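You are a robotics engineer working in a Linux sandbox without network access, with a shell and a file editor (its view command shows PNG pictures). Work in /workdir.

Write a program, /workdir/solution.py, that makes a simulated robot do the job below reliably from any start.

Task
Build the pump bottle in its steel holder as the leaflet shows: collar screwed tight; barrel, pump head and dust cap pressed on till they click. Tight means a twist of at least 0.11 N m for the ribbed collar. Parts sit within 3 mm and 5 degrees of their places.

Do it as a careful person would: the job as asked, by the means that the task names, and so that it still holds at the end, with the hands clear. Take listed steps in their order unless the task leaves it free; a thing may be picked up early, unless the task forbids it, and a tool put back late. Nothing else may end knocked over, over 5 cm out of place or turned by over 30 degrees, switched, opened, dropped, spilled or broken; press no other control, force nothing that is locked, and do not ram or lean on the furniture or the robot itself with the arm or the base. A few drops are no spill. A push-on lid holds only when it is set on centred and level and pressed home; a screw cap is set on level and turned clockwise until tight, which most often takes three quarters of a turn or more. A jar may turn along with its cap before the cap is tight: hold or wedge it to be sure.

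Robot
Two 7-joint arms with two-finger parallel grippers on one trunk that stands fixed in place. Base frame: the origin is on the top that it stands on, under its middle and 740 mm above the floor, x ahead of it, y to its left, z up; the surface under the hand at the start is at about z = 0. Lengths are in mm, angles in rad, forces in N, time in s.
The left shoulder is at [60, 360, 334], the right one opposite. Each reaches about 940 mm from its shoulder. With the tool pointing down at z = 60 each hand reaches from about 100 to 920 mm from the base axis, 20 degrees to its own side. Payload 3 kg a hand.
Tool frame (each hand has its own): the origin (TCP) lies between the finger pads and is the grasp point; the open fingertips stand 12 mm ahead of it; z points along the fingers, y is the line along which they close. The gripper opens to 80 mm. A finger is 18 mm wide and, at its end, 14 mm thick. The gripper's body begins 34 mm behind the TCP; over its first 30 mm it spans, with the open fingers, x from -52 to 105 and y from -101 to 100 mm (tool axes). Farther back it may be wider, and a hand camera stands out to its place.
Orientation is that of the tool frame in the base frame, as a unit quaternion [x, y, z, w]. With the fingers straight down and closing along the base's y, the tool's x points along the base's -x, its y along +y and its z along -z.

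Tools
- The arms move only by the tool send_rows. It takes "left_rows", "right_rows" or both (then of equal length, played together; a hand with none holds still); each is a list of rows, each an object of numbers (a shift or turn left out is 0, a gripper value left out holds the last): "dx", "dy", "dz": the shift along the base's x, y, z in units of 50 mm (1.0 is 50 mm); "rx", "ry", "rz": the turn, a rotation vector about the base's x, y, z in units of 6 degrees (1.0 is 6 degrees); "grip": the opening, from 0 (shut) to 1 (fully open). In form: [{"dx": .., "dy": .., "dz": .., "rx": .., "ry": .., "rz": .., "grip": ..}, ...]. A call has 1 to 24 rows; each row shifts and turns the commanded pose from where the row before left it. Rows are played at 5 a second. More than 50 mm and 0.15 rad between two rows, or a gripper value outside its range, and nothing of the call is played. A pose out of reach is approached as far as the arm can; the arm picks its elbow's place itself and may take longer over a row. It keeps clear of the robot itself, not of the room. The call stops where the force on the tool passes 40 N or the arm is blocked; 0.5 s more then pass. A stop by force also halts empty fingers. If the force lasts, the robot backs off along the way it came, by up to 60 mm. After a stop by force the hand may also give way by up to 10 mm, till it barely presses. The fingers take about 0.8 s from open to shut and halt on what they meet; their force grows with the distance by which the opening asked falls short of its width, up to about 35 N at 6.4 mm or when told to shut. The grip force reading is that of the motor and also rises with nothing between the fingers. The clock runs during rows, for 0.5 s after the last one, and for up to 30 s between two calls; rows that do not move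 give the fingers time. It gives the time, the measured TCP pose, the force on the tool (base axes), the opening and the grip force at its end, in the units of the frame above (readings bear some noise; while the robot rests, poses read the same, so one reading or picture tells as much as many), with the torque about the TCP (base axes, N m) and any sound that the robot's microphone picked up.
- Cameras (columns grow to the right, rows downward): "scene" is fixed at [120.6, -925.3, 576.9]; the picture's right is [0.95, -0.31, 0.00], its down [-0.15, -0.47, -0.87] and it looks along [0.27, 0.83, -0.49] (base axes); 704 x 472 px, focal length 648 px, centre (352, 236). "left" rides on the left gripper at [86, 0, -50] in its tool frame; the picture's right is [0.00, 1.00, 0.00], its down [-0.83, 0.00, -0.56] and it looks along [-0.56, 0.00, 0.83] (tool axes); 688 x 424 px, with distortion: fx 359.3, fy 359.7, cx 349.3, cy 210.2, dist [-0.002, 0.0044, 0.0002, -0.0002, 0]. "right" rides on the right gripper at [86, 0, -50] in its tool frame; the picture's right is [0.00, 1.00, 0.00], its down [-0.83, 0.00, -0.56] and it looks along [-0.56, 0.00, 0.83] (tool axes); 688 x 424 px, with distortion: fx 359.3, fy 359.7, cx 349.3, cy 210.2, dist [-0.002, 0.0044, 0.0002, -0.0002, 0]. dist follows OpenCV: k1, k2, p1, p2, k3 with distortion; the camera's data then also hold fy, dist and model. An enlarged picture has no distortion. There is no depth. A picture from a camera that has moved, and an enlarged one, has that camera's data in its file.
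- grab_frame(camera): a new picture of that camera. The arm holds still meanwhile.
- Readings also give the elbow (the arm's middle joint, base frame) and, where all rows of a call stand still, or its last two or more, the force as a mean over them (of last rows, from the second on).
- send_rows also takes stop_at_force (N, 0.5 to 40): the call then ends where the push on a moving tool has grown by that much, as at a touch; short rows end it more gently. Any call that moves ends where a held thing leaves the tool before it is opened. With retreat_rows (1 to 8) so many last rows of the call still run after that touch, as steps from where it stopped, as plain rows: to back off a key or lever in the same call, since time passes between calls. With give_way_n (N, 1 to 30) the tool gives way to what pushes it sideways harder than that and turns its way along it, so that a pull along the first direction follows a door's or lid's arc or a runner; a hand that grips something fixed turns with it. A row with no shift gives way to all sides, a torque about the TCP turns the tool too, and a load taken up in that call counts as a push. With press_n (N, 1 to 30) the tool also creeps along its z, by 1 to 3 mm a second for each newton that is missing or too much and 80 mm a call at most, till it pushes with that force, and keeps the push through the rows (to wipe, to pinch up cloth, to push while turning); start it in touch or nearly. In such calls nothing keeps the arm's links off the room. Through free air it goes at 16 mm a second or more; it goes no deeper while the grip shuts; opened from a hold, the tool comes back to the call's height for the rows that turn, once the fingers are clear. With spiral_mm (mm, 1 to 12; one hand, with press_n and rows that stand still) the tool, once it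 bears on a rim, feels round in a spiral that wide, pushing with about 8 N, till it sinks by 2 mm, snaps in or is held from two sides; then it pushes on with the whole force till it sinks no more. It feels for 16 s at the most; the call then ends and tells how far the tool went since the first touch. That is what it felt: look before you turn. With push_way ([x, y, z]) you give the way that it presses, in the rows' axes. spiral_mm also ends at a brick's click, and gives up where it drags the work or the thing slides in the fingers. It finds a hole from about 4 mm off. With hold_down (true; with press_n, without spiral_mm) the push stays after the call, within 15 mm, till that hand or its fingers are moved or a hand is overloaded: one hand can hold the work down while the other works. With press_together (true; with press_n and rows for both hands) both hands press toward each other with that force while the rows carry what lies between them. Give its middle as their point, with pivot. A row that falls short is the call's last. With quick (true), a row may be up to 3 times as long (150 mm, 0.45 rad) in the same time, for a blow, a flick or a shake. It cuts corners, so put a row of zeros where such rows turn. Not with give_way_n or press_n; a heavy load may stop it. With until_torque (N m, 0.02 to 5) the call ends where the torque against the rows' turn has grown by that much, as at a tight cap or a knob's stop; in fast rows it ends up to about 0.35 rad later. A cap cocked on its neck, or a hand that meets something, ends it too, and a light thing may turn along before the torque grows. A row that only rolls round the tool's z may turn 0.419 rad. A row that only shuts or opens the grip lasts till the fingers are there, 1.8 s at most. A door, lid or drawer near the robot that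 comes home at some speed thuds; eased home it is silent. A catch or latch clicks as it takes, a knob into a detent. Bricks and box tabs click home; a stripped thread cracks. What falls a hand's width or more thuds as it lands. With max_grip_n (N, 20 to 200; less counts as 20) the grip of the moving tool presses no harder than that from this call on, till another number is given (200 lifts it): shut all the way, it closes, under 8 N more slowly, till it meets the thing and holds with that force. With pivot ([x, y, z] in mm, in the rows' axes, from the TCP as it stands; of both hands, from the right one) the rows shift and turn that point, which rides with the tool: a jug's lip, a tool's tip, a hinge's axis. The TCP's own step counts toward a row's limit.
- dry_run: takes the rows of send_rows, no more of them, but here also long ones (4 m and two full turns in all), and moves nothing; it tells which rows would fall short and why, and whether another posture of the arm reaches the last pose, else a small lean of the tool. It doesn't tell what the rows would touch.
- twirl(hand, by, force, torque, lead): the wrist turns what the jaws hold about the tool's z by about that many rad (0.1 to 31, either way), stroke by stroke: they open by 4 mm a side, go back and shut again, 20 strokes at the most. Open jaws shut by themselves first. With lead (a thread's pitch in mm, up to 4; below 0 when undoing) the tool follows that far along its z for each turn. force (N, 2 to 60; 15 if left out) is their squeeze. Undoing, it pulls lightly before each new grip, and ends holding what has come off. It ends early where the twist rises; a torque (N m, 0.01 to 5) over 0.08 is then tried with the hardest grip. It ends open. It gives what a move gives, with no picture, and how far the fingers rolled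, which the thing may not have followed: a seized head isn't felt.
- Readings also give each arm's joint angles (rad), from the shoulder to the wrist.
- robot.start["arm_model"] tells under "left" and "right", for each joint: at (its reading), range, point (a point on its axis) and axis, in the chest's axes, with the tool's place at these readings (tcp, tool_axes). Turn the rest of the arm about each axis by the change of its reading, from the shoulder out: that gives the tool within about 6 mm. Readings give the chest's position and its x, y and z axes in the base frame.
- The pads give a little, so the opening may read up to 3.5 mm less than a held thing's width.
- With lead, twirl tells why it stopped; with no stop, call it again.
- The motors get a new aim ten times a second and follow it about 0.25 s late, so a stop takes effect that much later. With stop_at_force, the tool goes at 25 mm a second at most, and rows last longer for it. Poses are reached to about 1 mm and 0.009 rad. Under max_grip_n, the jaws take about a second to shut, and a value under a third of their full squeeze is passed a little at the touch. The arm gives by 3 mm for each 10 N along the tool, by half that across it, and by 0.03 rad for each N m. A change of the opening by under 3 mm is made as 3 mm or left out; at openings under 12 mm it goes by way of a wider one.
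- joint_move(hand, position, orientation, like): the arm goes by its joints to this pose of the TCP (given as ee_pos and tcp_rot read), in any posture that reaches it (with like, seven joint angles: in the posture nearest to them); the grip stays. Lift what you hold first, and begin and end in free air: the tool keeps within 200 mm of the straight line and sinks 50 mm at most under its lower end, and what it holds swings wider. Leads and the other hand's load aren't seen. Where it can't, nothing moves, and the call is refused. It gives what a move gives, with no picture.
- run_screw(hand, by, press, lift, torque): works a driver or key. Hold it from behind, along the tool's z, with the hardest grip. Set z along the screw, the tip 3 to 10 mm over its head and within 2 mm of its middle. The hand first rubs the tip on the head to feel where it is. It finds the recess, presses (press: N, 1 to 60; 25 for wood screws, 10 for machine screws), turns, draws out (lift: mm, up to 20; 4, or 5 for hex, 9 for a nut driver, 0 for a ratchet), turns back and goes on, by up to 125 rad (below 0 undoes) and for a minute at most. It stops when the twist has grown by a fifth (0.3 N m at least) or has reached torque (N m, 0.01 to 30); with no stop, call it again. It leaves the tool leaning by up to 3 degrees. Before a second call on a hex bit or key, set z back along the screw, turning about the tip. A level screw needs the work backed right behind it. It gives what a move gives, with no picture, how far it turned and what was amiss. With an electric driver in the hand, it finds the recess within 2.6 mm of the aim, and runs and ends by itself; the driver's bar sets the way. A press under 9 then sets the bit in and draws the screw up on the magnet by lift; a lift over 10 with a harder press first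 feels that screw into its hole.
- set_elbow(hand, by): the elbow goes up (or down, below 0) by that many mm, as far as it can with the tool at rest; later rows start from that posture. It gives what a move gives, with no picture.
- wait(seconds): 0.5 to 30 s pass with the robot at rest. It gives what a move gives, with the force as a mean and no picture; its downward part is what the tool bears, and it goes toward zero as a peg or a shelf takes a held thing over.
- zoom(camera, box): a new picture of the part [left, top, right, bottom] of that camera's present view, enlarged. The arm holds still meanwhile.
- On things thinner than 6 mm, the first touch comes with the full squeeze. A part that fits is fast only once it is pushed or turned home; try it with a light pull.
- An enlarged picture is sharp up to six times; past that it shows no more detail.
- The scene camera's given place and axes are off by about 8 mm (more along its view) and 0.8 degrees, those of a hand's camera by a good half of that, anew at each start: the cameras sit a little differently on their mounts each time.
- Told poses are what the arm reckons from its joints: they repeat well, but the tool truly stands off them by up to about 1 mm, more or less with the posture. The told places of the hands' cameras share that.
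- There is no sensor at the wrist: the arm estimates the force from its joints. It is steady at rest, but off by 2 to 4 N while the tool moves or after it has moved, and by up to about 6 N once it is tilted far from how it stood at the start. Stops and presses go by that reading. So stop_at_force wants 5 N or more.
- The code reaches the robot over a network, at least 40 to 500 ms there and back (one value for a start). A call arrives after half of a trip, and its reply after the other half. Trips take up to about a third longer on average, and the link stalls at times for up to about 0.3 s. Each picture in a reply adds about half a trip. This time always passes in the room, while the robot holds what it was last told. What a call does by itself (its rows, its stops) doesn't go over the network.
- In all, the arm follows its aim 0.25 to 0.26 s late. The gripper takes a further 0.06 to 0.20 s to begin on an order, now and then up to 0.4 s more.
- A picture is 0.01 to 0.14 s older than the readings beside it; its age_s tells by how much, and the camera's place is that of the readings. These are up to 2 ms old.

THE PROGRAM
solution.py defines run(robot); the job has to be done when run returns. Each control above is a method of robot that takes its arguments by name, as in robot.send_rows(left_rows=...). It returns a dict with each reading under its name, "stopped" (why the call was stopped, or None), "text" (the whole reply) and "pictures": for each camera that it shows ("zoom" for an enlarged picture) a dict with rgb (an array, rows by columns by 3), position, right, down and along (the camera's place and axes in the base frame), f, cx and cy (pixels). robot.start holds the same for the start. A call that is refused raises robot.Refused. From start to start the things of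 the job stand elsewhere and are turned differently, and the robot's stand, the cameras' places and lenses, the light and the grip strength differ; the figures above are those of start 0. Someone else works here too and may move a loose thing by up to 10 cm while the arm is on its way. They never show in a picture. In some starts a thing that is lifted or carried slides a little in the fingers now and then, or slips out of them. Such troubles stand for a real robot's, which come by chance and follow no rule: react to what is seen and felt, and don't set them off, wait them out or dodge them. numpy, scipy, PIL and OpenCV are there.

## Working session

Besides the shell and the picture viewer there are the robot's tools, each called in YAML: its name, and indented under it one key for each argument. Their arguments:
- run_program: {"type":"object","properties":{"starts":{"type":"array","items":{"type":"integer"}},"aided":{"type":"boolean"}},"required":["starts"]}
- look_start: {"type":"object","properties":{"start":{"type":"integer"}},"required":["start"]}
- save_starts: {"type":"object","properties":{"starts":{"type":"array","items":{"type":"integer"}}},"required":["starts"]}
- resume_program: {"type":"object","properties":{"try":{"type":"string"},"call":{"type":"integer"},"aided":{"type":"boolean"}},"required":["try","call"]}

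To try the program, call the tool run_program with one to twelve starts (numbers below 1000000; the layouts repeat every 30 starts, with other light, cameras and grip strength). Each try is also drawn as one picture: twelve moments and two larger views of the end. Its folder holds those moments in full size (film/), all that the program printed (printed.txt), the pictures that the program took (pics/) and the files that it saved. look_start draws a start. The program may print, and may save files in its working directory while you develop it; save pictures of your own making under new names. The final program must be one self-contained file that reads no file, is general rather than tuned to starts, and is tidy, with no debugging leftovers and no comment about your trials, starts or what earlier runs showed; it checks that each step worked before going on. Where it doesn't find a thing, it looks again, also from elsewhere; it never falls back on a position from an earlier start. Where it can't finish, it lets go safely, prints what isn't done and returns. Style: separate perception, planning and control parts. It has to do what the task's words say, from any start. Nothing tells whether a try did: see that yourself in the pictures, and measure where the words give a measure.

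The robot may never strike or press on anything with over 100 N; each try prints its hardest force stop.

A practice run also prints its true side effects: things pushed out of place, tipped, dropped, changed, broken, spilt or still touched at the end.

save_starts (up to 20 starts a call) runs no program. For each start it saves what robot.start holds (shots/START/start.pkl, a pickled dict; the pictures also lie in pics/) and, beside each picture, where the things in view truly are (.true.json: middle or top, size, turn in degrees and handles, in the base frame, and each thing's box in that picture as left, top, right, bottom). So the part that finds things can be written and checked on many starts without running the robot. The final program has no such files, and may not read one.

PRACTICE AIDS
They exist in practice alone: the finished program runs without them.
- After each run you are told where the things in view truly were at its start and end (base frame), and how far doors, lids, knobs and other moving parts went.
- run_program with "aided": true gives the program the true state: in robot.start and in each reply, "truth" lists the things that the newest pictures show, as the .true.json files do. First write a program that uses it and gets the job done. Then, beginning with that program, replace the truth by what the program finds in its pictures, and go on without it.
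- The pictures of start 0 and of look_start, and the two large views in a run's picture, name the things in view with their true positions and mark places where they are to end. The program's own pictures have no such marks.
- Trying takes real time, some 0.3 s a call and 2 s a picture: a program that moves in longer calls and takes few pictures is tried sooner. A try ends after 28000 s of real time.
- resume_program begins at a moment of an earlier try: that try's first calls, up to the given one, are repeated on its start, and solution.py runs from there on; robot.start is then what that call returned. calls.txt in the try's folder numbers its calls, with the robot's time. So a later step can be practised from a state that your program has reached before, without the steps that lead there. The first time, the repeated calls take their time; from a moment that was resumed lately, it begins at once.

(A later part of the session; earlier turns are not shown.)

View /workdir/runs/002_start1/pics/000_scene.png

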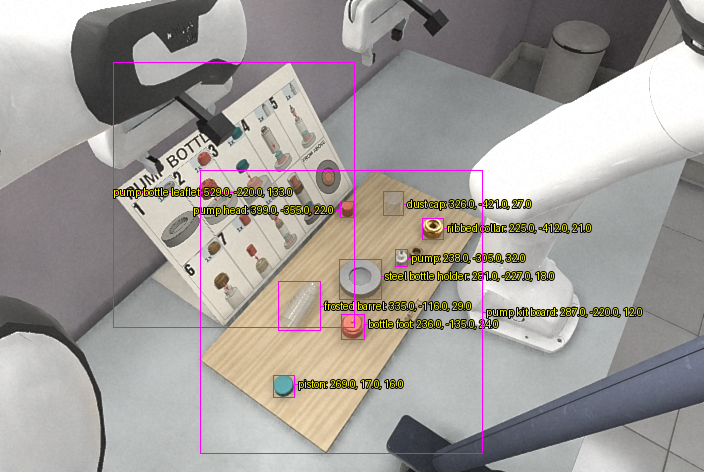

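```bash
cd /workdir; cat > tab.py <<'E'
import json,pickle,glob
import numpy as np
for s in range(30):
    T={}
    for c in ['scene','left','right']:
        for t in json.load(open(f'shots/{s}/pics/000_{c}.true.json'))['things']:
            T[t['name']]=t
    d=pickle.load(open(f'shots/{s}/start.pkl','rb'))
    print('---',s,'scene',d['pictures']['scene']['position'],d['pictures']['scene']['f'],'L',d['left_ee_pos'],'R',d['right_ee_pos'],d['chest position'])
    for n,t in T.items():
        print('   ',n.ljust(22),t['centre'],t['size'],t['yaw'],t['tilt'],t['foot_top_z'],{k:v for k,v in t.items() if k not in('name','centre','size','yaw','tilt','foot_top_z','box')} or '')
E
python3 tab.py
```

```text
--- 0 scene [ 120.6 -925.3  576.9] 648.4 L [556.2, -62.5, 349.9] R [394.6, -428.9, 348.7] [0.1, -0.1, 334.1]
    steel bottle holder    [380.0, -191.0, 18.0] [80.0, 80.0, 18.0] 132.0 0 [9.0, 27.0] 
    bottle foot            [365.0, -76.0, 24.0] [40.0, 40.0, 29.0] -77.0 0 [9.0, 38.0] 
    piston                 [274.0, -106.0, 16.0] [32.0, 32.0, 14.0] -143.0 0 [9.0, 24.0] 
    pump                   [277.0, -199.0, 32.0] [24.0, 24.0, 46.0] 29.0 0 [9.0, 55.0] 
    frosted barrel         [479.0, -172.0, 29.0] [40.0, 40.0, 90.0] -118.0 90 [9.0, 49.0] 
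    ribbed collar          [377.0, -400.0, 21.0] [40.0, 40.0, 24.0] 16.0 0 [9.0, 33.0] 
    pump head              [493.0, -341.0, 22.0] [24.0, 27.0, 26.0] 38.0 0 [9.0, 35.0] 
    dust cap               [450.0, -416.0, 27.0] [40.0, 40.0, 36.0] 78.0 0 [9.0, 45.0] 
    pump bottle leaflet    [629.0, -220.0, 133.0] [420.0, 193.0, 265.0] -90.0 0 [0.0, 265.0] 
    pump kit board         [387.0, -220.0, 12.0] [560.0, 270.0, 23.0] -90.0 0 [0.0, 23.0] 
--- 1 scene [ -5.  204.7 788.1] 485.5 L [478.4, -80.8, 359.1] R [399.4, -472.4, 340.7] [-0.0, 0.1, 334.0]
    steel bottle holder    [281.0, -227.0, 18.0] [80.0, 80.0, 18.0] 104.0 0 [9.0, 27.0] 
    bottle foot            [236.0, -135.0, 24.0] [40.0, 40.0, 29.0] -134.0 0 [9.0, 38.0] 
    piston                 [269.0, 17.0, 16.0] [32.0, 32.0, 14.0] -56.0 0 [9.0, 24.0] 
    pump                   [238.0, -305.0, 32.0] [24.0, 24.0, 46.0] 152.0 0 [9.0, 55.0] 
    frosted barrel         [335.0, -116.0, 29.0] [40.0, 40.0, 90.0] -85.0 90 [9.0, 49.0] 
    ribbed collar          [225.0, -412.0, 21.0] [40.0, 40.0, 24.0] -3.0 0 [9.0, 33.0] 
    pump head              [399.0, -355.0, 22.0] [24.0, 27.0, 26.0] 135.0 0 [9.0, 35.0] 
    dust cap               [326.0, -421.0, 27.0] [40.0, 40.0, 36.0] -109.0 0 [9.0, 45.0] 
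    pump bottle leaflet    [529.0, -220.0, 133.0] [420.0, 193.0, 265.0] -90.0 0 [0.0, 265.0] 
    pump kit board         [287.0, -220.0, 12.0] [560.0, 270.0, 23.0] -90.0 0 [0.0, 23.0] 
--- 2 scene [-50.  328.  766.3] 622.8 L [644.7, 32.4, 325.8] R [436.0, -342.8, 315.8] [0.2, 0.0, 334.0]
    steel bottle holder    [323.0, -107.0, 18.0] [80.0, 80.0, 18.0] 178.0 0 [9.0, 27.0] 
    bottle foot            [375.0, 6.0, 24.0] [40.0, 40.0, 29.0] -111.0 0 [9.0, 38.0] 
    piston                 [246.0, 28.0, 14.0] [32.0, 32.0, 14.0] -123.0 29 [-3.0, 31.0] 
    pump                   [368.0, -278.0, 32.0] [24.0, 24.0, 46.0] 100.0 0 [9.0, 55.0] 
    frosted barrel         [488.0, -112.0, 29.0] [40.0, 40.0, 90.0] 177.0 90 [9.0, 49.0] 
    ribbed collar          [296.0, -315.0, 21.0] [40.0, 40.0, 24.0] -101.0 0 [9.0, 33.0] 
    pump head              [500.0, -245.0, 22.0] [24.0, 27.0, 26.0] 75.0 0 [9.0, 35.0] 
    dust cap               [375.0, -210.0, 27.0] [40.0, 40.0, 36.0] 13.0 0 [9.0, 45.0] 
    pump bottle leaflet    [629.0, -120.0, 133.0] [420.0, 193.0, 265.0] -90.0 0 [0.0, 265.0] 
    pump kit board         [387.0, -120.0, 12.0] [560.0, 270.0, 23.0] -90.0 0 [0.0, 23.0] 
--- 3 scene [-74.4 367.6 606.5] 648.4 L [580.7, -1.2, 312.3] R [394.0, -461.3, 342.6] [-0.0, -0.0, 333.8]
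    steel bottle holder    [363.0, -269.0, 18.0] [80.0, 80.0, 18.0] 92.0 0 [9.0, 27.0] 
    bottle foot            [313.0, -96.0, 24.0] [40.0, 40.0, 29.0] -112.0 0 [9.0, 38.0] 
    piston                 [274.0, -272.0, 16.0] [32.0, 32.0, 14.0] -63.0 0 [9.0, 24.0] 
    pump                   [381.0, -85.0, 32.0] [24.0, 24.0, 46.0] 98.0 0 [9.0, 55.0] 
    frosted barrel         [483.0, -269.0, 29.0] [40.0, 40.0, 90.0] 40.0 90 [9.0, 49.0] 
    ribbed collar          [302.0, -166.0, 21.0] [40.0, 40.0, 24.0] -81.0 0 [9.0, 33.0] 
    pump head              [411.0, -373.0, 22.0] [24.0, 27.0, 26.0] -38.0 0 [9.0, 35.0] 
    dust cap               [326.0, -382.0, 27.0] [40.0, 40.0, 36.0] -107.0 0 [9.0, 45.0] 
    pump bottle leaflet    [629.0, -220.0, 133.0] [420.0, 193.0, 265.0] -90.0 0 [0.0, 265.0] 
    pump kit board         [387.0, -220.0, 12.0] [560.0, 270.0, 23.0] -90.0 0 [0.0, 23.0] 
--- 4 scene [  17.1 -976.   868. ] 648.4 L [562.5, 149.1, 249.8] R [475.0, -348.6, 298.1] [-0.0, 0.1, 334.1]
    steel bottle holder    [316.0, -143.0, 18.0] [80.0, 80.0, 18.0] 21.0 0 [9.0, 27.0] 
    bottle foot            [325.0, -22.0, 24.0] [40.0, 40.0, 29.0] 91.0 0 [9.0, 38.0] 
    piston                 [423.0, 104.0, 16.0] [32.0, 32.0, 14.0] 167.0 0 [9.0, 24.0] 
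    pump                   [363.0, -231.0, 32.0] [24.0, 24.0, 46.0] -105.0 0 [9.0, 55.0] 
    frosted barrel         [433.0, -123.0, 29.0] [40.0, 40.0, 90.0] 42.0 90 [9.0, 49.0] 
    ribbed collar          [340.0, -289.0, 21.0] [40.0, 40.0, 24.0] 68.0 0 [9.0, 33.0] 
    pump head              [471.0, -40.0, 22.0] [24.0, 27.0, 26.0] 171.0 0 [9.0, 35.0] 
    dust cap               [442.0, -325.0, 27.0] [40.0, 40.0, 36.0] -90.0 0 [9.0, 45.0] 
    pump bottle leaflet    [629.0, -120.0, 133.0] [420.0, 193.0, 265.0] -90.0 0 [0.0, 265.0] 
    pump kit board         [387.0, -120.0, 12.0] [560.0, 270.0, 23.0] -90.0 0 [0.0, 23.0] 
--- 5 scene [-126.4  335.9  814.1] 613.3 L [573.1, 105.4, 321.2] R [554.5, -348.5, 337.6] [-0.0, 0.0, 334.1]
    steel bottle holder    [278.0, -15.0, 18.0] [80.0, 80.0, 18.0] -180.0 0 [9.0, 27.0] 
    bottle foot            [249.0, -168.0, 24.0] [40.0, 40.0, 29.0] 82.0 0 [9.0, 38.0] 
    piston                 [171.0, -23.0, 16.0] [32.0, 32.0, 14.0] 6.0 0 [9.0, 24.0] 
    pump                   [317.0, -278.0, 32.0] [24.0, 24.0, 46.0] -85.0 0 [9.0, 55.0] 
    frosted barrel         [334.0, -138.0, 29.0] [40.0, 40.0, 90.0] -56.0 90 [9.0, 49.0] 
    ribbed collar          [187.0, -119.0, 21.0] [40.0, 40.0, 24.0] -89.0 0 [9.0, 33.0] 
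    pump head              [379.0, 12.0, 22.0] [24.0, 27.0, 26.0] 74.0 0 [9.0, 35.0] 
    dust cap               [379.0, -267.0, 27.0] [40.0, 40.0, 36.0] 140.0 0 [9.0, 45.0] 
    pump bottle leaflet    [529.0, -70.0, 133.0] [420.0, 193.0, 265.0] -90.0 0 [0.0, 265.0] 
--- 6 scene [-153.8  314.3  807.5] 469.7 L [510.3, 96.3, 346.0] R [461.1, -351.4, 307.6] [-0.1, -0.1, 334.1]
    steel bottle holder    [216.0, -156.0, 18.0] [80.0, 80.0, 18.0] -46.0 0 [9.0, 27.0] 
    bottle foot            [181.0, -40.0, 24.0] [40.0, 40.0, 29.0] 28.0 0 [9.0, 38.0] 
    piston                 [171.0, 149.0, 16.0] [32.0, 32.0, 14.0] -53.0 0 [9.0, 24.0] 
    pump                   [207.0, -308.0, 32.0] [24.0, 24.0, 46.0] -175.0 0 [9.0, 55.0] 
    frosted barrel         [311.0, -21.0, 29.0] [40.0, 40.0, 90.0] -163.0 90 [9.0, 49.0] 
    ribbed collar          [281.0, -299.0, 21.0] [40.0, 40.0, 24.0] -167.0 0 [9.0, 33.0] 
    pump head              [352.0, -119.0, 22.0] [24.0, 27.0, 26.0] -126.0 0 [9.0, 35.0] 
    dust cap               [380.0, -310.0, 27.0] [40.0, 40.0, 36.0] -21.0 0 [9.0, 45.0] 
    pump bottle leaflet    [529.0, -120.0, 133.0] [420.0, 193.0, 265.0] -90.0 0 [0.0, 265.0] 
    pump kit board         [287.0, -120.0, 12.0] [560.0, 270.0, 23.0] -90.0 0 [0.0, 23.0] 
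--- 7 scene [  -8.7 -770.   624.3] 564.9 L [555.7, 68.4, 336.7] R [517.4, -388.5, 310.1] [0.1, -0.1, 334.0]
    steel bottle holder    [289.0, -202.0, 18.0] [80.0, 80.0, 18.0] 112.0 0 [9.0, 27.0] 
    bottle foot            [373.0, -100.0, 24.0] [40.0, 40.0, 29.0] 7.0 0 [9.0, 38.0] 
    piston                 [435.0, 114.0, 7.0] [32.0, 32.0, 14.0] -125.0 0 [0.0, 15.0] 
    pump                   [350.0, -363.0, 32.0] [24.0, 24.0, 46.0] -169.0 0 [9.0, 55.0] 
    frosted barrel         [437.0, -70.0, 54.0] [40.0, 40.0, 90.0] -90.0 0 [9.0, 99.0] 
    ribbed collar          [311.0, -422.0, 21.0] [40.0, 40.0, 24.0] 63.0 0 [9.0, 33.0] 
    pump head              [461.0, -266.0, 22.0] [24.0, 27.0, 26.0] 81.0 0 [9.0, 35.0] 
    dust cap               [289.0, -310.0, 27.0] [40.0, 40.0, 36.0] 19.0 0 [9.0, 45.0] 
    pump bottle leaflet    [629.0, -220.0, 133.0] [420.0, 193.0, 265.0] -90.0 0 [0.0, 265.0] 
    pump kit board         [387.0, -220.0, 12.0] [560.0, 270.0, 23.0] -90.0 0 [0.0, 23.0] 
--- 8 scene [ 54.6 132.  944.7] 557.3 L [518.1, 246.8, 295.5] R [575.4, -271.6, 312.6] [-0.2, -0.0, 333.9]
    steel bottle holder    [316.0, -58.0, 18.0] [80.0, 80.0, 18.0] 10.0 0 [9.0, 27.0] 
    bottle foot            [307.0, -158.0, 24.0] [40.0, 40.0, 29.0] 44.0 0 [9.0, 38.0] 
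    piston                 [462.0, 154.0, 16.0] [32.0, 32.0, 14.0] -121.0 0 [9.0, 24.0] 
    pump                   [379.0, -219.0, 32.0] [24.0, 24.0, 46.0] 162.0 0 [9.0, 55.0] 
    frosted barrel         [428.0, 5.0, 29.0] [40.0, 40.0, 90.0] 116.0 90 [9.0, 49.0] 
    ribbed collar          [325.0, -256.0, 21.0] [40.0, 40.0, 24.0] 89.0 0 [9.0, 33.0] 
    pump head              [439.0, -54.0, 22.0] [24.0, 27.0, 26.0] 149.0 0 [9.0, 35.0] 
    dust cap               [475.0, -270.0, 27.0] [40.0, 40.0, 36.0] -133.0 0 [9.0, 45.0] 
    pump bottle leaflet    [633.0, -66.0, 133.0] [420.0, 193.0, 265.0] -90.0 0 [0.0, 265.0] 
    pump kit board         [387.0, -70.0, 12.0] [560.0, 270.0, 23.0] -90.0 0 [0.0, 23.0] 
--- 9 scene [ 92.6 237.4 813. ] 580.3 L [572.1, 26.5, 290.1] R [411.3, -470.6, 255.8] [-0.2, 0.0, 333.8]
    steel bottle holder    [326.0, -225.0, 18.0] [80.0, 80.0, 18.0] 144.0 0 [9.0, 27.0] 
    bottle foot            [313.0, -75.0, 24.0] [40.0, 40.0, 29.0] 10.0 0 [9.0, 38.0] 
    pump                   [283.0, -417.0, 32.0] [24.0, 24.0, 46.0] 129.0 0 [9.0, 55.0] 
    frosted barrel         [402.0, -83.0, 29.0] [40.0, 40.0, 90.0] -157.0 90 [9.0, 49.0] 
    ribbed collar          [366.0, -426.0, 21.0] [40.0, 40.0, 24.0] -131.0 0 [9.0, 33.0] 
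    pump head              [463.0, -218.0, 22.0] [24.0, 27.0, 26.0] -47.0 0 [9.0, 35.0] 
    dust cap               [374.0, -317.0, 27.0] [40.0, 40.0, 36.0] 13.0 0 [9.0, 45.0] 
    pump bottle leaflet    [635.0, -217.0, 133.0] [420.0, 193.0, 265.0] -90.0 0 [0.0, 265.0] 
    pump kit board         [387.0, -220.0, 12.0] [560.0, 270.0, 23.0] -90.0 0 [0.0, 23.0] 
--- 10 scene [  39.1 -706.4  752.9] 648.4 L [558.1, 50.9, 305.7] R [408.5, -367.1, 336.4] [0.0, -0.0, 333.8]
    steel bottle holder    [267.0, -81.0, 18.0] [80.0, 80.0, 18.0] -175.0 0 [9.0, 27.0] 
    bottle foot            [207.0, 67.0, 24.0] [40.0, 40.0, 29.0] -31.0 0 [9.0, 38.0] 
    piston                 [174.0, -72.0, 16.0] [32.0, 32.0, 14.0] 93.0 0 [9.0, 24.0] 
    pump                   [216.0, -266.0, 32.0] [24.0, 24.0, 46.0] -23.0 0 [9.0, 55.0] 
    frosted barrel         [383.0, -3.0, 29.0] [40.0, 40.0, 90.0] 7.0 90 [9.0, 49.0] 
    ribbed collar          [278.0, -294.0, 21.0] [40.0, 40.0, 24.0] 77.0 0 [9.0, 33.0] 
    pump head              [371.0, -218.0, 22.0] [24.0, 27.0, 26.0] -64.0 0 [9.0, 35.0] 
    dust cap               [250.0, -197.0, 27.0] [40.0, 40.0, 36.0] -178.0 0 [9.0, 45.0] 
    pump bottle leaflet    [529.0, -120.0, 133.0] [420.0, 193.0, 265.0] -90.0 0 [0.0, 265.0] 
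    pump kit board         [287.0, -120.0, 12.0] [560.0, 270.0, 23.0] -90.0 0 [0.0, 23.0] 
--- 11 scene [-454.1  467.6  761.3] 648.4 L [556.1, -63.2, 292.1] R [438.7, -461.0, 345.9] [0.0, -0.1, 334.0]
    steel bottle holder    [283.0, -242.0, 18.0] [80.0, 80.0, 18.0] -164.0 0 [9.0, 27.0] 
    bottle foot            [324.0, -49.0, 24.0] [40.0, 40.0, 29.0] -91.0 0 [9.0, 38.0] 
    piston                 [204.0, -140.0, 16.0] [32.0, 32.0, 14.0] 166.0 0 [9.0, 24.0] 
    pump                   [327.0, -118.0, 32.0] [24.0, 24.0, 46.0] -89.0 0 [9.0, 55.0] 
    frosted barrel         [403.0, -203.0, 29.0] [40.0, 40.0, 90.0] -10.0 90 [9.0, 49.0] 
    ribbed collar          [243.0, -423.0, 21.0] [40.0, 40.0, 24.0] -55.0 0 [9.0, 33.0] 
    pump head              [447.0, -251.0, 22.0] [24.0, 27.0, 26.0] -83.0 0 [9.0, 35.0] 
    dust cap               [415.0, -417.0, 27.0] [40.0, 40.0, 36.0] -37.0 0 [9.0, 45.0] 
    pump bottle leaflet    [579.0, -220.0, 133.0] [420.0, 193.0, 265.0] -90.0 0 [0.0, 265.0] 
    pump kit board         [337.0, -220.0, 12.0] [560.0, 270.0, 23.0] -90.0 0 [0.0, 23.0] 
--- 12 scene [-36.4 308.6 659.6] 587.0 L [552.5, -38.7, 256.7] R [349.0, -498.9, 291.7] [-0.1, 0.0, 334.1]
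    steel bottle holder    [272.0, -275.0, 18.0] [80.0, 80.0, 18.0] -40.0 0 [9.0, 27.0] 
    bottle foot            [427.0, -63.0, 24.0] [40.0, 40.0, 29.0] 114.0 0 [9.0, 38.0] 
    piston                 [295.0, 6.0, 16.0] [32.0, 32.0, 14.0] 28.0 0 [9.0, 24.0] 
    pump                   [247.0, -429.0, 32.0] [24.0, 24.0, 46.0] 20.0 0 [9.0, 55.0] 
    frosted barrel         [363.0, -158.0, 29.0] [40.0, 40.0, 90.0] -174.0 90 [9.0, 49.0] 
    ribbed collar          [314.0, -445.0, 21.0] [40.0, 40.0, 24.0] 43.0 0 [9.0, 33.0] 
    pump head              [384.0, -336.0, 22.0] [24.0, 27.0, 26.0] -173.0 0 [9.0, 35.0] 
    dust cap               [399.0, -456.0, 27.0] [40.0, 40.0, 36.0] -23.0 0 [9.0, 45.0] 
    pump bottle leaflet    [579.0, -270.0, 133.0] [420.0, 193.0, 265.0] -90.0 0 [0.0, 265.0] 
    pump kit board         [337.0, -270.0, 12.0] [560.0, 270.0, 23.0] -90.0 0 [0.0, 23.0] 
--- 13 scene [-99.6 299.2 670.8] 648.4 L [588.9, 12.0, 296.1] R [413.6, -538.5, 271.3] [0.0, 0.1, 334.0]
    steel bottle holder    [282.0, -297.0, 18.0] [80.0, 80.0, 18.0] 82.0 0 [9.0, 27.0] 
    bottle foot            [374.0, -107.0, 24.0] [40.0, 40.0, 29.0] 150.0 0 [9.0, 38.0] 
    piston                 [420.0, 55.0, 16.0] [32.0, 32.0, 14.0] -55.0 0 [9.0, 24.0] 
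    pump                   [427.0, -409.0, 32.0] [24.0, 24.0, 46.0] -102.0 0 [9.0, 55.0] 
    frosted barrel         [445.0, -109.0, 29.0] [40.0, 40.0, 90.0] -100.0 90 [9.0, 49.0] 
    ribbed collar          [347.0, -425.0, 21.0] [40.0, 40.0, 24.0] -90.0 0 [9.0, 33.0] 
    pump head              [416.0, -300.0, 22.0] [24.0, 27.0, 26.0] -32.0 0 [9.0, 35.0] 
    dust cap               [279.0, -413.0, 27.0] [40.0, 40.0, 36.0] -68.0 0 [9.0, 45.0] 
    pump bottle leaflet    [633.0, -239.0, 133.0] [420.0, 193.0, 265.0] -89.0 0 [0.0, 265.0] 
    pump kit board         [387.0, -220.0, 12.0] [560.0, 270.0, 23.0] -90.0 0 [0.0, 23.0] 
--- 14 scene [ -1.7 308.7 884. ] 535.7 L [550.7, 100.1, 327.3] R [474.7, -435.7, 290.7] [-0.1, -0.1, 333.9]
    steel bottle holder    [187.0, -78.0, 18.0] [80.0, 80.0, 18.0] 178.0 0 [9.0, 27.0] 
    piston                 [174.0, 71.0, 16.0] [32.0, 32.0, 14.0] 97.0 0 [9.0, 24.0] 
    pump                   [301.0, -340.0, 32.0] [24.0, 24.0, 46.0] 131.0 0 [9.0, 55.0] 
    frosted barrel         [375.0, -203.0, 29.0] [40.0, 40.0, 90.0] -30.0 90 [9.0, 49.0] 
    ribbed collar          [270.0, -274.0, 21.0] [40.0, 40.0, 24.0] -22.0 0 [9.0, 33.0] 
    pump head              [321.0, -86.0, 22.0] [24.0, 27.0, 26.0] 102.0 0 [9.0, 35.0] 
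    dust cap               [223.0, -340.0, 27.0] [40.0, 40.0, 36.0] -58.0 0 [9.0, 45.0] 
    pump bottle leaflet    [529.0, -170.0, 133.0] [420.0, 193.0, 265.0] -90.0 0 [0.0, 265.0] 
    pump kit board         [285.0, -163.0, 12.0] [560.0, 270.0, 23.0] -91.0 0 [0.0, 23.0] 
--- 15 scene [-117.1  191.3  686.6] 648.4 L [586.2, -46.2, 329.6] R [382.0, -419.2, 298.7] [-0.1, 0.2, 333.9]
    steel bottle holder    [316.0, -230.0, 18.0] [80.0, 80.0, 18.0] 113.0 0 [9.0, 27.0] 
    bottle foot            [281.0, -87.0, 24.0] [40.0, 40.0, 29.0] 34.0 0 [9.0, 38.0] 
    piston                 [326.0, -3.0, 16.0] [32.0, 32.0, 14.0] -77.0 0 [9.0, 24.0] 
    pump                   [294.0, -145.0, 32.0] [24.0, 24.0, 46.0] -6.0 0 [9.0, 55.0] 
    frosted barrel         [479.0, -294.0, 29.0] [40.0, 40.0, 90.0] -113.0 90 [9.0, 49.0] 
    ribbed collar          [292.0, -451.0, 21.0] [40.0, 40.0, 24.0] 87.0 0 [9.0, 33.0] 
    pump head              [474.0, -424.0, 22.0] [24.0, 27.0, 26.0] -114.0 0 [9.0, 35.0] 
    dust cap               [442.0, -475.0, 27.0] [40.0, 40.0, 36.0] -90.0 0 [9.0, 45.0] 
    pump kit board         [387.0, -270.0, 12.0] [560.0, 270.0, 23.0] -90.0 0 [0.0, 23.0] 
    pump bottle leaflet    [634.0, -263.0, 133.0] [420.0, 193.0, 265.0] -89.0 0 [0.0, 265.0] 
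--- 16 scene [-50.  222.9 850.6] 533.5 L [552.6, -91.4, 278.4] R [406.6, -522.4, 315.6] [-0.1, 0.1, 333.9]
    steel bottle holder    [180.0, -223.0, 18.0] [80.0, 80.0, 18.0] 170.0 0 [9.0, 27.0] 
    bottle foot            [275.0, -169.0, 24.0] [40.0, 40.0, 29.0] -65.0 0 [9.0, 38.0] 
    piston                 [157.0, -60.0, 16.0] [32.0, 32.0, 14.0] -42.0 0 [9.0, 24.0] 
    pump                   [222.0, -144.0, 32.0] [24.0, 24.0, 46.0] -74.0 0 [9.0, 55.0] 
    frosted barrel         [341.0, -132.0, 29.0] [40.0, 40.0, 90.0] 176.0 90 [9.0, 49.0] 
    ribbed collar          [264.0, -241.0, 21.0] [40.0, 40.0, 24.0] -104.0 0 [9.0, 33.0] 
    pump head              [402.0, -15.0, 22.0] [24.0, 27.0, 26.0] -55.0 0 [9.0, 35.0] 
    dust cap               [356.0, -269.0, 27.0] [40.0, 40.0, 36.0] -52.0 0 [9.0, 45.0] 
    pump bottle leaflet    [534.0, -53.0, 133.0] [420.0, 193.0, 265.0] -89.0 0 [0.0, 265.0] 
    pump kit board         [287.0, -70.0, 12.0] [560.0, 270.0, 23.0] -90.0 0 [0.0, 23.0] 
--- 17 scene [ 46.3 184.2 852.7] 592.6 L [566.8, -71.7, 356.9] R [465.7, -489.8, 301.6] [0.1, -0.0, 333.8]
    steel bottle holder    [230.0, -189.0, 18.0] [80.0, 80.0, 18.0] 63.0 0 [9.0, 27.0] 
    bottle foot            [360.0, -22.0, 24.0] [40.0, 40.0, 29.0] -68.0 0 [9.0, 38.0] 
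    piston                 [433.0, 17.0, 16.0] [32.0, 32.0, 14.0] -145.0 0 [9.0, 24.0] 
    pump                   [323.0, -198.0, 32.0] [24.0, 24.0, 46.0] -43.0 0 [9.0, 55.0] 
    frosted barrel         [401.0, -124.0, 29.0] [40.0, 40.0, 90.0] -106.0 90 [9.0, 49.0] 
    ribbed collar          [234.0, -289.0, 21.0] [40.0, 40.0, 24.0] 110.0 0 [9.0, 33.0] 
    pump head              [446.0, -340.0, 22.0] [24.0, 27.0, 26.0] -147.0 0 [9.0, 35.0] 
    dust cap               [316.0, -284.0, 27.0] [40.0, 40.0, 36.0] 105.0 0 [9.0, 45.0] 
    pump bottle leaflet    [579.0, -220.0, 133.0] [420.0, 193.0, 265.0] -90.0 0 [0.0, 265.0] 
    pump kit board         [337.0, -220.0, 12.0] [560.0, 270.0, 23.0] -90.0 0 [0.0, 23.0] 
--- 18 scene [ -56.5 -685.1  782.8] 648.4 L [587.1, 120.8, 297.5] R [482.1, -450.5, 334.1] [-0.1, -0.0, 334.0]
    steel bottle holder    [377.0, -140.0, 18.0] [80.0, 80.0, 18.0] 73.0 0 [9.0, 27.0] 
    bottle foot            [327.0, -40.0, 24.0] [40.0, 40.0, 29.0] -90.0 0 [9.0, 38.0] 
    piston                 [248.0, -193.0, 15.0] [32.0, 32.0, 14.0] -174.0 34 [-1.0, 31.0] 
    pump                   [291.0, 11.0, 32.0] [24.0, 24.0, 46.0] 151.0 0 [9.0, 55.0] 
    frosted barrel         [412.0, -50.0, 29.0] [40.0, 40.0, 90.0] 168.0 90 [9.0, 49.0] 
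    ribbed collar          [352.0, -339.0, 21.0] [40.0, 40.0, 24.0] -96.0 0 [9.0, 33.0] 
    pump head              [493.0, -18.0, 22.0] [24.0, 27.0, 26.0] -26.0 0 [9.0, 35.0] 
    dust cap               [487.0, -348.0, 27.0] [40.0, 40.0, 36.0] 82.0 0 [9.0, 45.0] 
    pump bottle leaflet    [629.0, -170.0, 133.0] [420.0, 193.0, 265.0] -90.0 0 [0.0, 265.0] 
    pump kit board         [387.0, -170.0, 12.0] [560.0, 270.0, 23.0] -90.0 0 [0.0, 23.0] 
--- 19 scene [   0.8 -662.7  737.8] 648.4 L [560.5, 139.2, 281.8] R [532.7, -391.5, 334.3] [0.0, -0.2, 334.0]
    steel bottle holder    [288.0, -188.0, 18.0] [80.0, 80.0, 18.0] 142.0 0 [9.0, 27.0] 
    bottle foot            [294.0, 20.0, 24.0] [40.0, 40.0, 29.0] -144.0 0 [9.0, 38.0] 
    piston                 [434.0, 145.0, 16.0] [32.0, 32.0, 14.0] -15.0 0 [9.0, 24.0] 
    pump                   [352.0, -48.0, 32.0] [24.0, 24.0, 46.0] 50.0 0 [9.0, 55.0] 
    frosted barrel         [478.0, -184.0, 29.0] [40.0, 40.0, 90.0] 147.0 90 [9.0, 49.0] 
    ribbed collar          [333.0, -289.0, 21.0] [40.0, 40.0, 24.0] -147.0 0 [9.0, 33.0] 
    pump head              [386.0, 15.0, 22.0] [24.0, 27.0, 26.0] 42.0 0 [9.0, 35.0] 
    dust cap               [439.0, -312.0, 27.0] [40.0, 40.0, 36.0] 14.0 0 [9.0, 45.0] 
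    pump bottle leaflet    [629.0, -120.0, 133.0] [420.0, 193.0, 265.0] -90.0 0 [0.0, 265.0] 
    pump kit board         [387.0, -120.0, 12.0] [560.0, 270.0, 23.0] -90.0 0 [0.0, 23.0] 
--- 20 scene [-37.9 175.5 860.6] 494.9 L [628.4, 9.4, 310.9] R [426.1, -382.8, 343.9] [0.1, -0.0, 334.2]
    steel bottle holder    [233.0, -206.0, 18.0] [80.0, 80.0, 18.0] 41.0 0 [9.0, 27.0] 
    bottle foot            [254.0, -101.0, 24.0] [40.0, 40.0, 29.0] -105.0 0 [9.0, 38.0] 
    piston                 [267.0, 45.0, 16.0] [32.0, 32.0, 14.0] 149.0 0 [9.0, 24.0] 
    pump                   [234.0, -345.0, 32.0] [24.0, 24.0, 46.0] -74.0 0 [9.0, 55.0] 
    frosted barrel         [356.0, -30.0, 29.0] [40.0, 40.0, 90.0] 66.0 90 [9.0, 49.0] 
    ribbed collar          [328.0, -327.0, 21.0] [40.0, 40.0, 24.0] 127.0 0 [9.0, 33.0] 
    pump head              [416.0, -247.0, 22.0] [24.0, 27.0, 26.0] 44.0 0 [9.0, 35.0] 
    dust cap               [392.0, -375.0, 27.0] [40.0, 40.0, 36.0] -90.0 0 [9.0, 45.0] 
    pump bottle leaflet    [581.0, -210.0, 133.0] [420.0, 193.0, 265.0] -90.0 0 [0.0, 265.0] 
    pump kit board         [337.0, -170.0, 12.0] [560.0, 270.0, 23.0] -90.0 0 [0.0, 23.0] 
--- 21 scene [-96.9 285.4 757.7] 497.6 L [551.0, 19.5, 316.3] R [505.0, -460.3, 355.5] [0.1, -0.1, 333.9]
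    steel bottle holder    [234.0, -117.0, 18.0] [80.0, 80.0, 18.0] 93.0 0 [9.0, 27.0] 
    bottle foot            [236.0, -18.0, 24.0] [40.0, 40.0, 29.0] -59.0 0 [9.0, 38.0] 
    piston                 [230.0, 43.0, 16.0] [32.0, 32.0, 14.0] 89.0 0 [9.0, 24.0] 
    pump                   [303.0, -166.0, 32.0] [24.0, 24.0, 46.0] 14.0 0 [9.0, 55.0] 
    frosted barrel         [335.0, -21.0, 29.0] [40.0, 40.0, 90.0] 180.0 90 [9.0, 49.0] 
    ribbed collar          [322.0, -354.0, 21.0] [40.0, 40.0, 24.0] -14.0 0 [9.0, 33.0] 
    pump head              [422.0, -310.0, 22.0] [24.0, 27.0, 26.0] 21.0 0 [9.0, 35.0] 
    dust cap               [278.0, -218.0, 27.0] [40.0, 40.0, 36.0] -178.0 0 [9.0, 45.0] 
    pump bottle leaflet    [579.0, -170.0, 133.0] [420.0, 193.0, 265.0] -90.0 0 [0.0, 265.0] 
    pump kit board         [337.0, -170.0, 12.0] [560.0, 270.0, 23.0] -90.0 0 [0.0, 23.0] 
--- 22 scene [-116.1  275.8  858.3] 645.1 L [546.2, 122.5, 275.7] R [471.8, -375.7, 261.5] [-0.1, -0.1, 334.0]
    steel bottle holder    [247.0, -120.0, 18.0] [80.0, 80.0, 18.0] -90.0 0 [9.0, 27.0] 
    bottle foot            [227.0, 64.0, 24.0] [40.0, 40.0, 29.0] 114.0 0 [9.0, 38.0] 
    piston                 [162.0, -91.0, 16.0] [32.0, 32.0, 14.0] 65.0 0 [9.0, 24.0] 
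    pump                   [279.0, -45.0, 32.0] [24.0, 24.0, 46.0] -55.0 0 [9.0, 55.0] 
    frosted barrel         [337.0, 30.0, 54.0] [40.0, 40.0, 90.0] -90.0 0 [9.0, 99.0] 
    ribbed collar          [214.0, -208.0, 21.0] [40.0, 40.0, 24.0] 121.0 0 [9.0, 33.0] 
    pump head              [337.0, -33.0, 22.0] [24.0, 27.0, 26.0] 131.0 0 [9.0, 35.0] 
    dust cap               [270.0, -318.0, 27.0] [40.0, 40.0, 36.0] -117.0 0 [9.0, 45.0] 
    pump bottle leaflet    [529.0, -120.0, 133.0] [420.0, 193.0, 265.0] -90.0 0 [0.0, 265.0] 
    pump kit board         [287.0, -120.0, 12.0] [560.0, 270.0, 23.0] -90.0 0 [0.0, 23.0] 
--- 23 scene [  89.8 -798.   699.3] 648.4 L [550.1, 102.8, 263.8] R [573.9, -393.9, 320.2] [0.1, 0.0, 334.0]
    steel bottle holder    [230.0, -200.0, 18.0] [80.0, 80.0, 18.0] -146.0 0 [9.0, 27.0] 
    bottle foot            [261.0, -93.0, 24.0] [40.0, 40.0, 29.0] 81.0 0 [9.0, 38.0] 
    piston                 [392.0, 72.0, 16.0] [32.0, 32.0, 14.0] 66.0 0 [9.0, 24.0] 
    pump                   [227.0, -321.0, 32.0] [24.0, 24.0, 46.0] -64.0 0 [9.0, 55.0] 
    frosted barrel         [435.0, -44.0, 29.0] [40.0, 40.0, 90.0] -12.0 90 [9.0, 49.0] 
    ribbed collar          [341.0, -367.0, 21.0] [40.0, 40.0, 24.0] -10.0 0 [9.0, 33.0] 
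    pump head              [410.0, -123.0, 22.0] [24.0, 27.0, 26.0] 16.0 0 [9.0, 35.0] 
    dust cap               [446.0, -341.0, 27.0] [40.0, 40.0, 36.0] -99.0 0 [9.0, 45.0] 
    pump bottle leaflet    [582.0, -199.0, 133.0] [420.0, 193.0, 265.0] -90.0 0 [0.0, 265.0] 
    pump kit board         [337.0, -170.0, 12.0] [560.0, 270.0, 23.0] -90.0 0 [0.0, 23.0] 
--- 24 scene [   22.1 -1074.1   786.1] 648.4 L [567.3, 91.4, 302.5] R [568.8, -334.5, 311.1] [0.1, 0.2, 334.0]
    steel bottle holder    [283.0, -122.0, 18.0] [80.0, 80.0, 18.0] -108.0 0 [9.0, 27.0] 
    bottle foot            [360.0, 21.0, 24.0] [40.0, 40.0, 29.0] 155.0 0 [9.0, 38.0] 
    piston                 [498.0, 52.0, 16.0] [32.0, 32.0, 14.0] -175.0 0 [9.0, 24.0] 
    pump                   [296.0, -218.0, 32.0] [24.0, 24.0, 46.0] 77.0 0 [9.0, 55.0] 
    frosted barrel         [447.0, -65.0, 29.0] [40.0, 40.0, 90.0] 179.0 90 [9.0, 49.0] 
    ribbed collar          [310.0, -322.0, 21.0] [40.0, 40.0, 24.0] -17.0 0 [9.0, 33.0] 
    pump head              [411.0, -190.0, 22.0] [24.0, 27.0, 26.0] -126.0 0 [9.0, 35.0] 
    dust cap               [445.0, -301.0, 27.0] [40.0, 40.0, 36.0] 47.0 0 [9.0, 45.0] 
    pump bottle leaflet    [629.0, -120.0, 133.0] [420.0, 193.0, 265.0] -90.0 0 [0.0, 265.0] 
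    pump kit board         [387.0, -120.0, 12.0] [560.0, 270.0, 23.0] -90.0 0 [0.0, 23.0] 
--- 25 scene [ -69.3 -782.6  690.7] 648.4 L [554.9, -75.2, 323.8] R [453.7, -494.9, 319.7] [0.0, -0.1, 333.9]
    steel bottle holder    [310.0, -282.0, 18.0] [80.0, 80.0, 18.0] 5.0 0 [9.0, 27.0] 
    bottle foot            [404.0, -115.0, 24.0] [40.0, 40.0, 29.0] 35.0 0 [9.0, 38.0] 
    piston                 [297.0, -35.0, 14.0] [32.0, 32.0, 14.0] 173.0 29 [-1.0, 29.0] 
    pump                   [284.0, -403.0, 32.0] [24.0, 24.0, 46.0] 123.0 0 [9.0, 55.0] 
    frosted barrel         [481.0, -334.0, 29.0] [40.0, 40.0, 90.0] -156.0 90 [9.0, 49.0] 
    ribbed collar          [376.0, -374.0, 21.0] [40.0, 40.0, 24.0] 76.0 0 [9.0, 33.0] 
    pump head              [464.0, -432.0, 22.0] [24.0, 27.0, 26.0] -78.0 0 [9.0, 35.0] 
    dust cap               [419.0, -525.0, 27.0] [40.0, 40.0, 36.0] 18.0 0 [9.0, 45.0] 
    pump bottle leaflet    [629.0, -320.0, 133.0] [420.0, 193.0, 265.0] -90.0 0 [0.0, 265.0] 
    pump kit board         [383.0, -320.0, 12.0] [560.0, 270.0, 23.0] -90.0 0 [0.0, 23.0] 
--- 26 scene [  34.7 -680.6  750. ] 648.4 L [552.8, -21.7, 253.0] R [451.5, -360.3, 252.8] [-0.1, -0.0, 333.9]
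    steel bottle holder    [267.0, -105.0, 18.0] [80.0, 80.0, 18.0] -6.0 0 [9.0, 27.0] 
    bottle foot            [197.0, 3.0, 24.0] [40.0, 40.0, 29.0] 166.0 0 [9.0, 38.0] 
    piston                 [162.0, -156.0, 16.0] [32.0, 32.0, 14.0] 65.0 0 [9.0, 24.0] 
    pump                   [195.0, -252.0, 32.0] [24.0, 24.0, 46.0] -57.0 0 [9.0, 55.0] 
    frosted barrel         [345.0, 19.0, 29.0] [40.0, 40.0, 90.0] -165.0 90 [9.0, 49.0] 
    ribbed collar          [279.0, -196.0, 21.0] [40.0, 40.0, 24.0] 147.0 0 [9.0, 33.0] 
    pump head              [398.0, -251.0, 22.0] [24.0, 27.0, 26.0] -28.0 0 [9.0, 35.0] 
    dust cap               [180.0, -319.0, 27.0] [40.0, 40.0, 36.0] -167.0 0 [9.0, 45.0] 
    pump bottle leaflet    [531.0, -161.0, 133.0] [420.0, 193.0, 265.0] -90.0 0 [0.0, 265.0] 
    pump kit board         [284.0, -121.0, 12.0] [560.0, 270.0, 23.0] -90.0 0 [0.0, 23.0] 
--- 27 scene [ 12.5 176.3 817.3] 567.9 L [609.7, 37.1, 285.9] R [395.4, -486.8, 333.6] [-0.1, 0.1, 334.2]
    steel bottle holder    [347.0, -278.0, 18.0] [80.0, 80.0, 18.0] -122.0 0 [9.0, 27.0] 
    bottle foot            [322.0, -131.0, 24.0] [40.0, 40.0, 29.0] 125.0 0 [9.0, 38.0] 
    piston                 [394.0, 26.0, 16.0] [32.0, 32.0, 14.0] -36.0 0 [9.0, 24.0] 
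    pump                   [302.0, -402.0, 32.0] [24.0, 24.0, 46.0] -4.0 0 [9.0, 55.0] 
    frosted barrel         [489.0, -161.0, 29.0] [40.0, 40.0, 90.0] -176.0 90 [9.0, 49.0] 
    ribbed collar          [347.0, -425.0, 21.0] [40.0, 40.0, 24.0] -90.0 0 [9.0, 33.0] 
    pump head              [424.0, -197.0, 22.0] [24.0, 27.0, 26.0] -92.0 0 [9.0, 35.0] 
    dust cap               [411.0, -399.0, 27.0] [40.0, 40.0, 36.0] 39.0 0 [9.0, 45.0] 
    pump bottle leaflet    [629.0, -220.0, 133.0] [420.0, 193.0, 265.0] -90.0 0 [0.0, 265.0] 
    pump kit board         [387.0, -220.0, 12.0] [560.0, 270.0, 23.0] -90.0 0 [0.0, 23.0] 
--- 28 scene [-62.  356.4 769. ] 648.4 L [608.3, 169.1, 330.4] R [527.6, -318.8, 293.9] [0.0, 0.0, 334.1]
    steel bottle holder    [327.0, -135.0, 18.0] [80.0, 80.0, 18.0] -123.0 0 [9.0, 27.0] 
    bottle foot            [316.0, -20.0, 24.0] [40.0, 40.0, 29.0] 29.0 0 [9.0, 38.0] 
    piston                 [439.0, 112.0, 16.0] [32.0, 32.0, 14.0] 119.0 0 [9.0, 24.0] 
    pump                   [375.0, 39.0, 32.0] [24.0, 24.0, 46.0] -89.0 0 [9.0, 55.0] 
    frosted barrel         [457.0, 5.0, 29.0] [40.0, 40.0, 90.0] -100.0 90 [9.0, 49.0] 
    ribbed collar          [312.0, -296.0, 21.0] [40.0, 40.0, 24.0] 173.0 0 [9.0, 33.0] 
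    pump head              [493.0, -173.0, 22.0] [24.0, 27.0, 26.0] 89.0 0 [9.0, 35.0] 
    dust cap               [391.0, -291.0, 27.0] [40.0, 40.0, 36.0] -146.0 0 [9.0, 45.0] 
    pump bottle leaflet    [629.0, -120.0, 133.0] [420.0, 193.0, 265.0] -90.0 0 [0.0, 265.0] 
    pump kit board         [387.0, -120.0, 12.0] [560.0, 270.0, 23.0] -90.0 0 [0.0, 23.0] 
--- 29 scene [-124.2  323.3  673.2] 590.5 L [574.9, 38.1, 309.9] R [409.2, -454.4, 350.0] [0.1, 0.1, 333.8]
    steel bottle holder    [291.0, -207.0, 18.0] [80.0, 80.0, 18.0] 103.0 0 [9.0, 27.0] 
    bottle foot            [328.0, -111.0, 24.0] [40.0, 40.0, 29.0] -91.0 0 [9.0, 38.0] 
    piston                 [265.0, 26.0, 16.0] [32.0, 32.0, 14.0] 109.0 0 [9.0, 24.0] 
    pump                   [284.0, -375.0, 32.0] [24.0, 24.0, 46.0] -143.0 0 [9.0, 55.0] 
    frosted barrel         [486.0, -194.0, 29.0] [40.0, 40.0, 90.0] -27.0 90 [9.0, 49.0] 
    ribbed collar          [355.0, -291.0, 21.0] [40.0, 40.0, 24.0] 96.0 0 [9.0, 33.0] 
    pump head              [417.0, -97.0, 22.0] [24.0, 27.0, 26.0] 126.0 0 [9.0, 35.0] 
    dust cap               [481.0, -413.0, 27.0] [40.0, 40.0, 36.0] -8.0 0 [9.0, 45.0] 
    pump bottle leaflet    [630.0, -153.0, 133.0] [420.0, 193.0, 265.0] -90.0 0 [0.0, 265.0] 
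    pump kit board         [383.0, -209.0, 12.0] [560.0, 270.0, 23.0] -91.0 0 [0.0, 23.0] 
```

```bash
cd /workdir; mkdir -p dev; cat > dev/lib0.py <<'E'
import numpy as np, pickle, json
from scipy.spatial.transform import Rotation as Rot
from PIL import Image
def down(yaw=0.0):
    return Rot.from_euler('z',yaw).as_matrix()@np.diag([-1.,1,-1])
class R:
    def __init__(s,robot):
        s.r=robot; s.last=robot.start; s.cmd={}
        for h in('left','right'): s.sync(h)
    def pose(s,h): return np.array(s.last[h+'_ee_pos']),Rot.from_quat(s.last[h+'_tcp_rot']).as_matrix()
    def sync(s,h): s.cmd[h]=s.pose(h)
    def move(s,h,p,Rm=None,grip=None,step=40,ang=0.13,**kw):
        p0,R0=s.pose(h)
        if Rm is None: Rm=R0
        d=np.array(p,float)-p0; rv=Rot.from_matrix(Rm@R0.T).as_rotvec()
        n=max(1,int(np.ceil(max(np.linalg.norm(d)/step,np.linalg.norm(rv)/ang))))
        row=dict(zip(('dx','dy','dz'),(d/n/50).tolist())); row.update(zip(('rx','ry','rz'),(np.degrees(rv)/n/6).tolist()))
        if grip is not None: row['grip']=grip
        while n>0:
            k=min(n,24); n-=k
            s.last=s.r.send_rows(**{h+'_rows':[row]*k},**kw)
            if s.last['stopped']: print('STOP',s.last['stopped']); break
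        return s.last
    def pic(s,cam,name,box=None):
        o=s.r.grab_frame(camera=cam) if box is None else s.r.zoom(camera=cam,box=[int(b) for b in box])
        p=o['pictures'][cam if box is None else 'zoom']
        Image.fromarray(p['rgb']).save(name+'.png')
        pickle.dump(o,open(name+'.pkl','wb'))
        return p
def proj(p,X):
    d=np.array(X,float)-p['position']; z=d@p['along']
    return np.array([p['cx']+p['f']*(d@p['right'])/z,p['cy']+p['f']*(d@p['down'])/z])
E
cat dev/lib0.py > solution.py; cat >> solution.py <<'E'
def run(robot):
    r=R(robot)
    T={t['name']:t for t in robot.start['truth']} if isinstance(robot.start['truth'],list) else robot.start['truth']
    print(robot.start['truth'])
    o=r.move('left',[450,200,350]); print(o['text']); print(list(o['pictures']))
    o=r.move('right',[520,-220,380]); print(o['text'])
    p=r.pic('right','leaf')
    for i,(a,b) in enumerate([(0,0),(1,0),(2,0),(0,1),(1,1),(2,1)]):
        r.pic('right','leaf%d'%i,[90+a*170,40+b*140,90+a*170+200,40+b*140+170])
    o=r.move('right',[330,-220,300]); print(o['text'])
    p=r.pic('right','over')
    for n,t in T.items():
        if 'leaflet' in n or 'board' in n: continue
        c=np.array(t['centre'])
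        r.move('right',[c[0]-20,c[1],170])
        p=r.pic('right',n.replace(' ','_'))
        u=proj(p,c)
        r.pic('right',n.replace(' ','_')+'_z',[u[0]-100,u[1]-75,u[0]+100,u[1]+75])
        u=proj(robot.start['pictures']['scene'],c)
    r.move('right',[330,-220,350])
    for n,t in T.items():
        if 'leaflet' in n or 'board' in n: continue
        u=proj(robot.start['pictures']['scene'],np.array(t['centre']))
        r.pic('scene',n.replace(' ','_')+'_s',[u[0]-50,u[1]-40,u[0]+50,u[1]+40])
E
```

```text
(no output)
```

run_program:
  starts: [0]
  aided: true

```text
start 0: the program ran to its end; ended at 30 s after 44 calls; force stops 0; side effects: none; picture: runs/004_start0/film.png
truly, at the start (base frame, mm): steel bottle holder middle [380.0, -191.0, 18.0], turned 132.0 degrees; bottle foot middle [365.0, -76.0, 24.0], turned -77.0 degrees; piston middle [274.0, -106.0, 16.0], turned -143.0 degrees; pump middle [277.0, -199.0, 32.0], turned 29.0 degrees; frosted barrel middle [479.0, -172.0, 29.0], turned -118.0 degrees; ribbed collar middle [377.0, -400.0, 21.0], turned 16.0 degrees; pump head middle [493.0, -341.0, 22.0], turned 38.0 degrees; dust cap middle [450.0, -416.0, 27.0], turned 78.0 degrees; pump bottle leaflet middle [629.0, -220.0, 133.0], turned -90.0 degrees; pump kit board middle [387.0, -220.0, 12.0], turned -90.0 degrees
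truly, at the end (base frame, mm): steel bottle holder middle [380.0, -191.0, 18.0], turned 132.0 degrees; bottle foot middle [365.0, -76.0, 24.0], turned -77.0 degrees; piston middle [274.0, -106.0, 16.0], turned -143.0 degrees; pump middle [277.0, -199.0, 32.0], turned 29.0 degrees; frosted barrel middle [479.0, -172.0, 29.0], turned -118.0 degrees; ribbed collar middle [377.0, -400.0, 21.0], turned 16.0 degrees; pump head middle [493.0, -341.0, 22.0], turned 38.0 degrees; dust cap middle [450.0, -416.0, 27.0], turned 78.0 degrees; pump kit board middle [387.0, -220.0, 12.0], turned -90.0 degrees; pump bottle leaflet middle [629.0, -220.0, 133.0], turned -90.0 degrees
eaflet', 'centre': [629.0, -220.0, 133.0], 'size': [420.0, 193.0, 265.0], 'yaw': -90.0, 'tilt': 0, 'foot_top_z': [0.0, 265.0]}, {'name': 'pump kit board', 'centre': [387.0, -220.0, 12.0], 'size': [560.0, 270.0, 23.0], 'yaw': -90.0, 'tilt': 0, 'foot_top_z': [0.0, 23.0]}]
clock: 2.3
left_ee_pos: [449.6, 199.4, 350.2]
left_tcp_rot: [-0.001, 1.0, -0.001, 0.001]
left_force: [-0.5, 0.1, 0.0]
left_torque: [0.0, -0.06, -0.04]
left_opening: 79.9
left_grip_force: 0.1
left_joint angles: [0.464, -0.4, -0.066, 2.438, -0.028, 1.1, 0.415]
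left_elbow: [19.8, 386.0, 657.1]
right_ee_pos: [394.6, -428.6, 348.7]
right_tcp_rot: [-0.001, 1.0, 0.0, 0.0]
right_force: [0.5, -0.4, -0.1]
right_torque: [0.15, 0.23, 0.02]
right_opening: 79.9
right_grip_force: 0.0
right_joint angles: [-0.195, -0.67, -0.007, 2.649, -0.005, 1.162, -0.199]
right_elbow: [-69.0, -335.0, 633.0]
left joints allow a turn about the tool's z of: [4.887, -1.745]
chest position: [0.1, -0.1, 334.1]
chest axes: [[1.0, 0.0001, 0.0], [-0.0001, 1.0, 0.0], [0.0, 0.0, 1.0]]
[]
clock: 5.1
left_ee_pos: [449.5, 199.4, 350.1]
left_tcp_rot: [0.0, 1.0, 0.0, 0.0]
left_force: [-0.2, 0.0, 0.5]
left_torque: [0.0, 0.0, -0.01]
left_opening: 79.9
left_grip_force: 0.1
left_joint angles: [0.464, -0.398, -0.066, 2.438, -0.03, 1.101, 0.415]
left_elbow: [21.0, 385.8, 657.0]
right_ee_pos: [519.1, -220.5, 380.8]
right_tcp_rot: [0.0, 1.0, 0.0, 0.0]
right_force: [-2.2, -0.3, 0.1]
right_torque: [-0.01, -0.09, 0.0]
right_opening: 79.9
right_grip_force: 0.0
right_joint angles: [-0.038, -0.25, 0.307, 2.206, 0.082, 1.176, 0.229]
right_elbow: [59.0, -335.0, 659.9]
right joints allow a turn about the tool's z of: [1.92, -4.014]
chest position: [0.1, -0.1, 334.1]
chest axes: [[1.0, 0.0, 0.0], [0.0, 1.0, 0.0], [0.0, 0.0, 1.0]]
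clock: 9.2
left_ee_pos: [449.6, 199.5, 350.1]
left_tcp_rot: [0.0, 1.0, 0.0, 0.0]
left_force: [-1.3, -0.1, 0.9]
left_torque: [-0.06, -0.1, -0.01]
left_opening: 79.9
left_grip_force: 0.0
left_joint angles: [0.464, -0.4, -0.066, 2.438, -0.03, 1.101, 0.415]
left_elbow: [21.0, 385.8, 657.0]
right_ee_pos: [330.1, -219.0, 299.6]
right_tcp_rot: [0.0, 1.0, 0.0, 0.0]
right_force: [-0.1, 0.1, 1.6]
right_torque: [-0.02, -0.1, -0.13]
right_opening: 79.9
right_grip_force: 0.1
right_joint angles: [0.147, -0.805, 0.33, 2.833, 0.264, 1.101, 0.258]
right_elbow: [-115.0, -359.1, 609.9]
right joints allow a turn about the tool's z of: [2.443, -5.061]
chest position: [0.1, -0.1, 334.1]
chest axes: [[1.0, 0.0, 0.0], [0.0, 1.0, 0.0], [0.0, 0.0, 1.0]]
```

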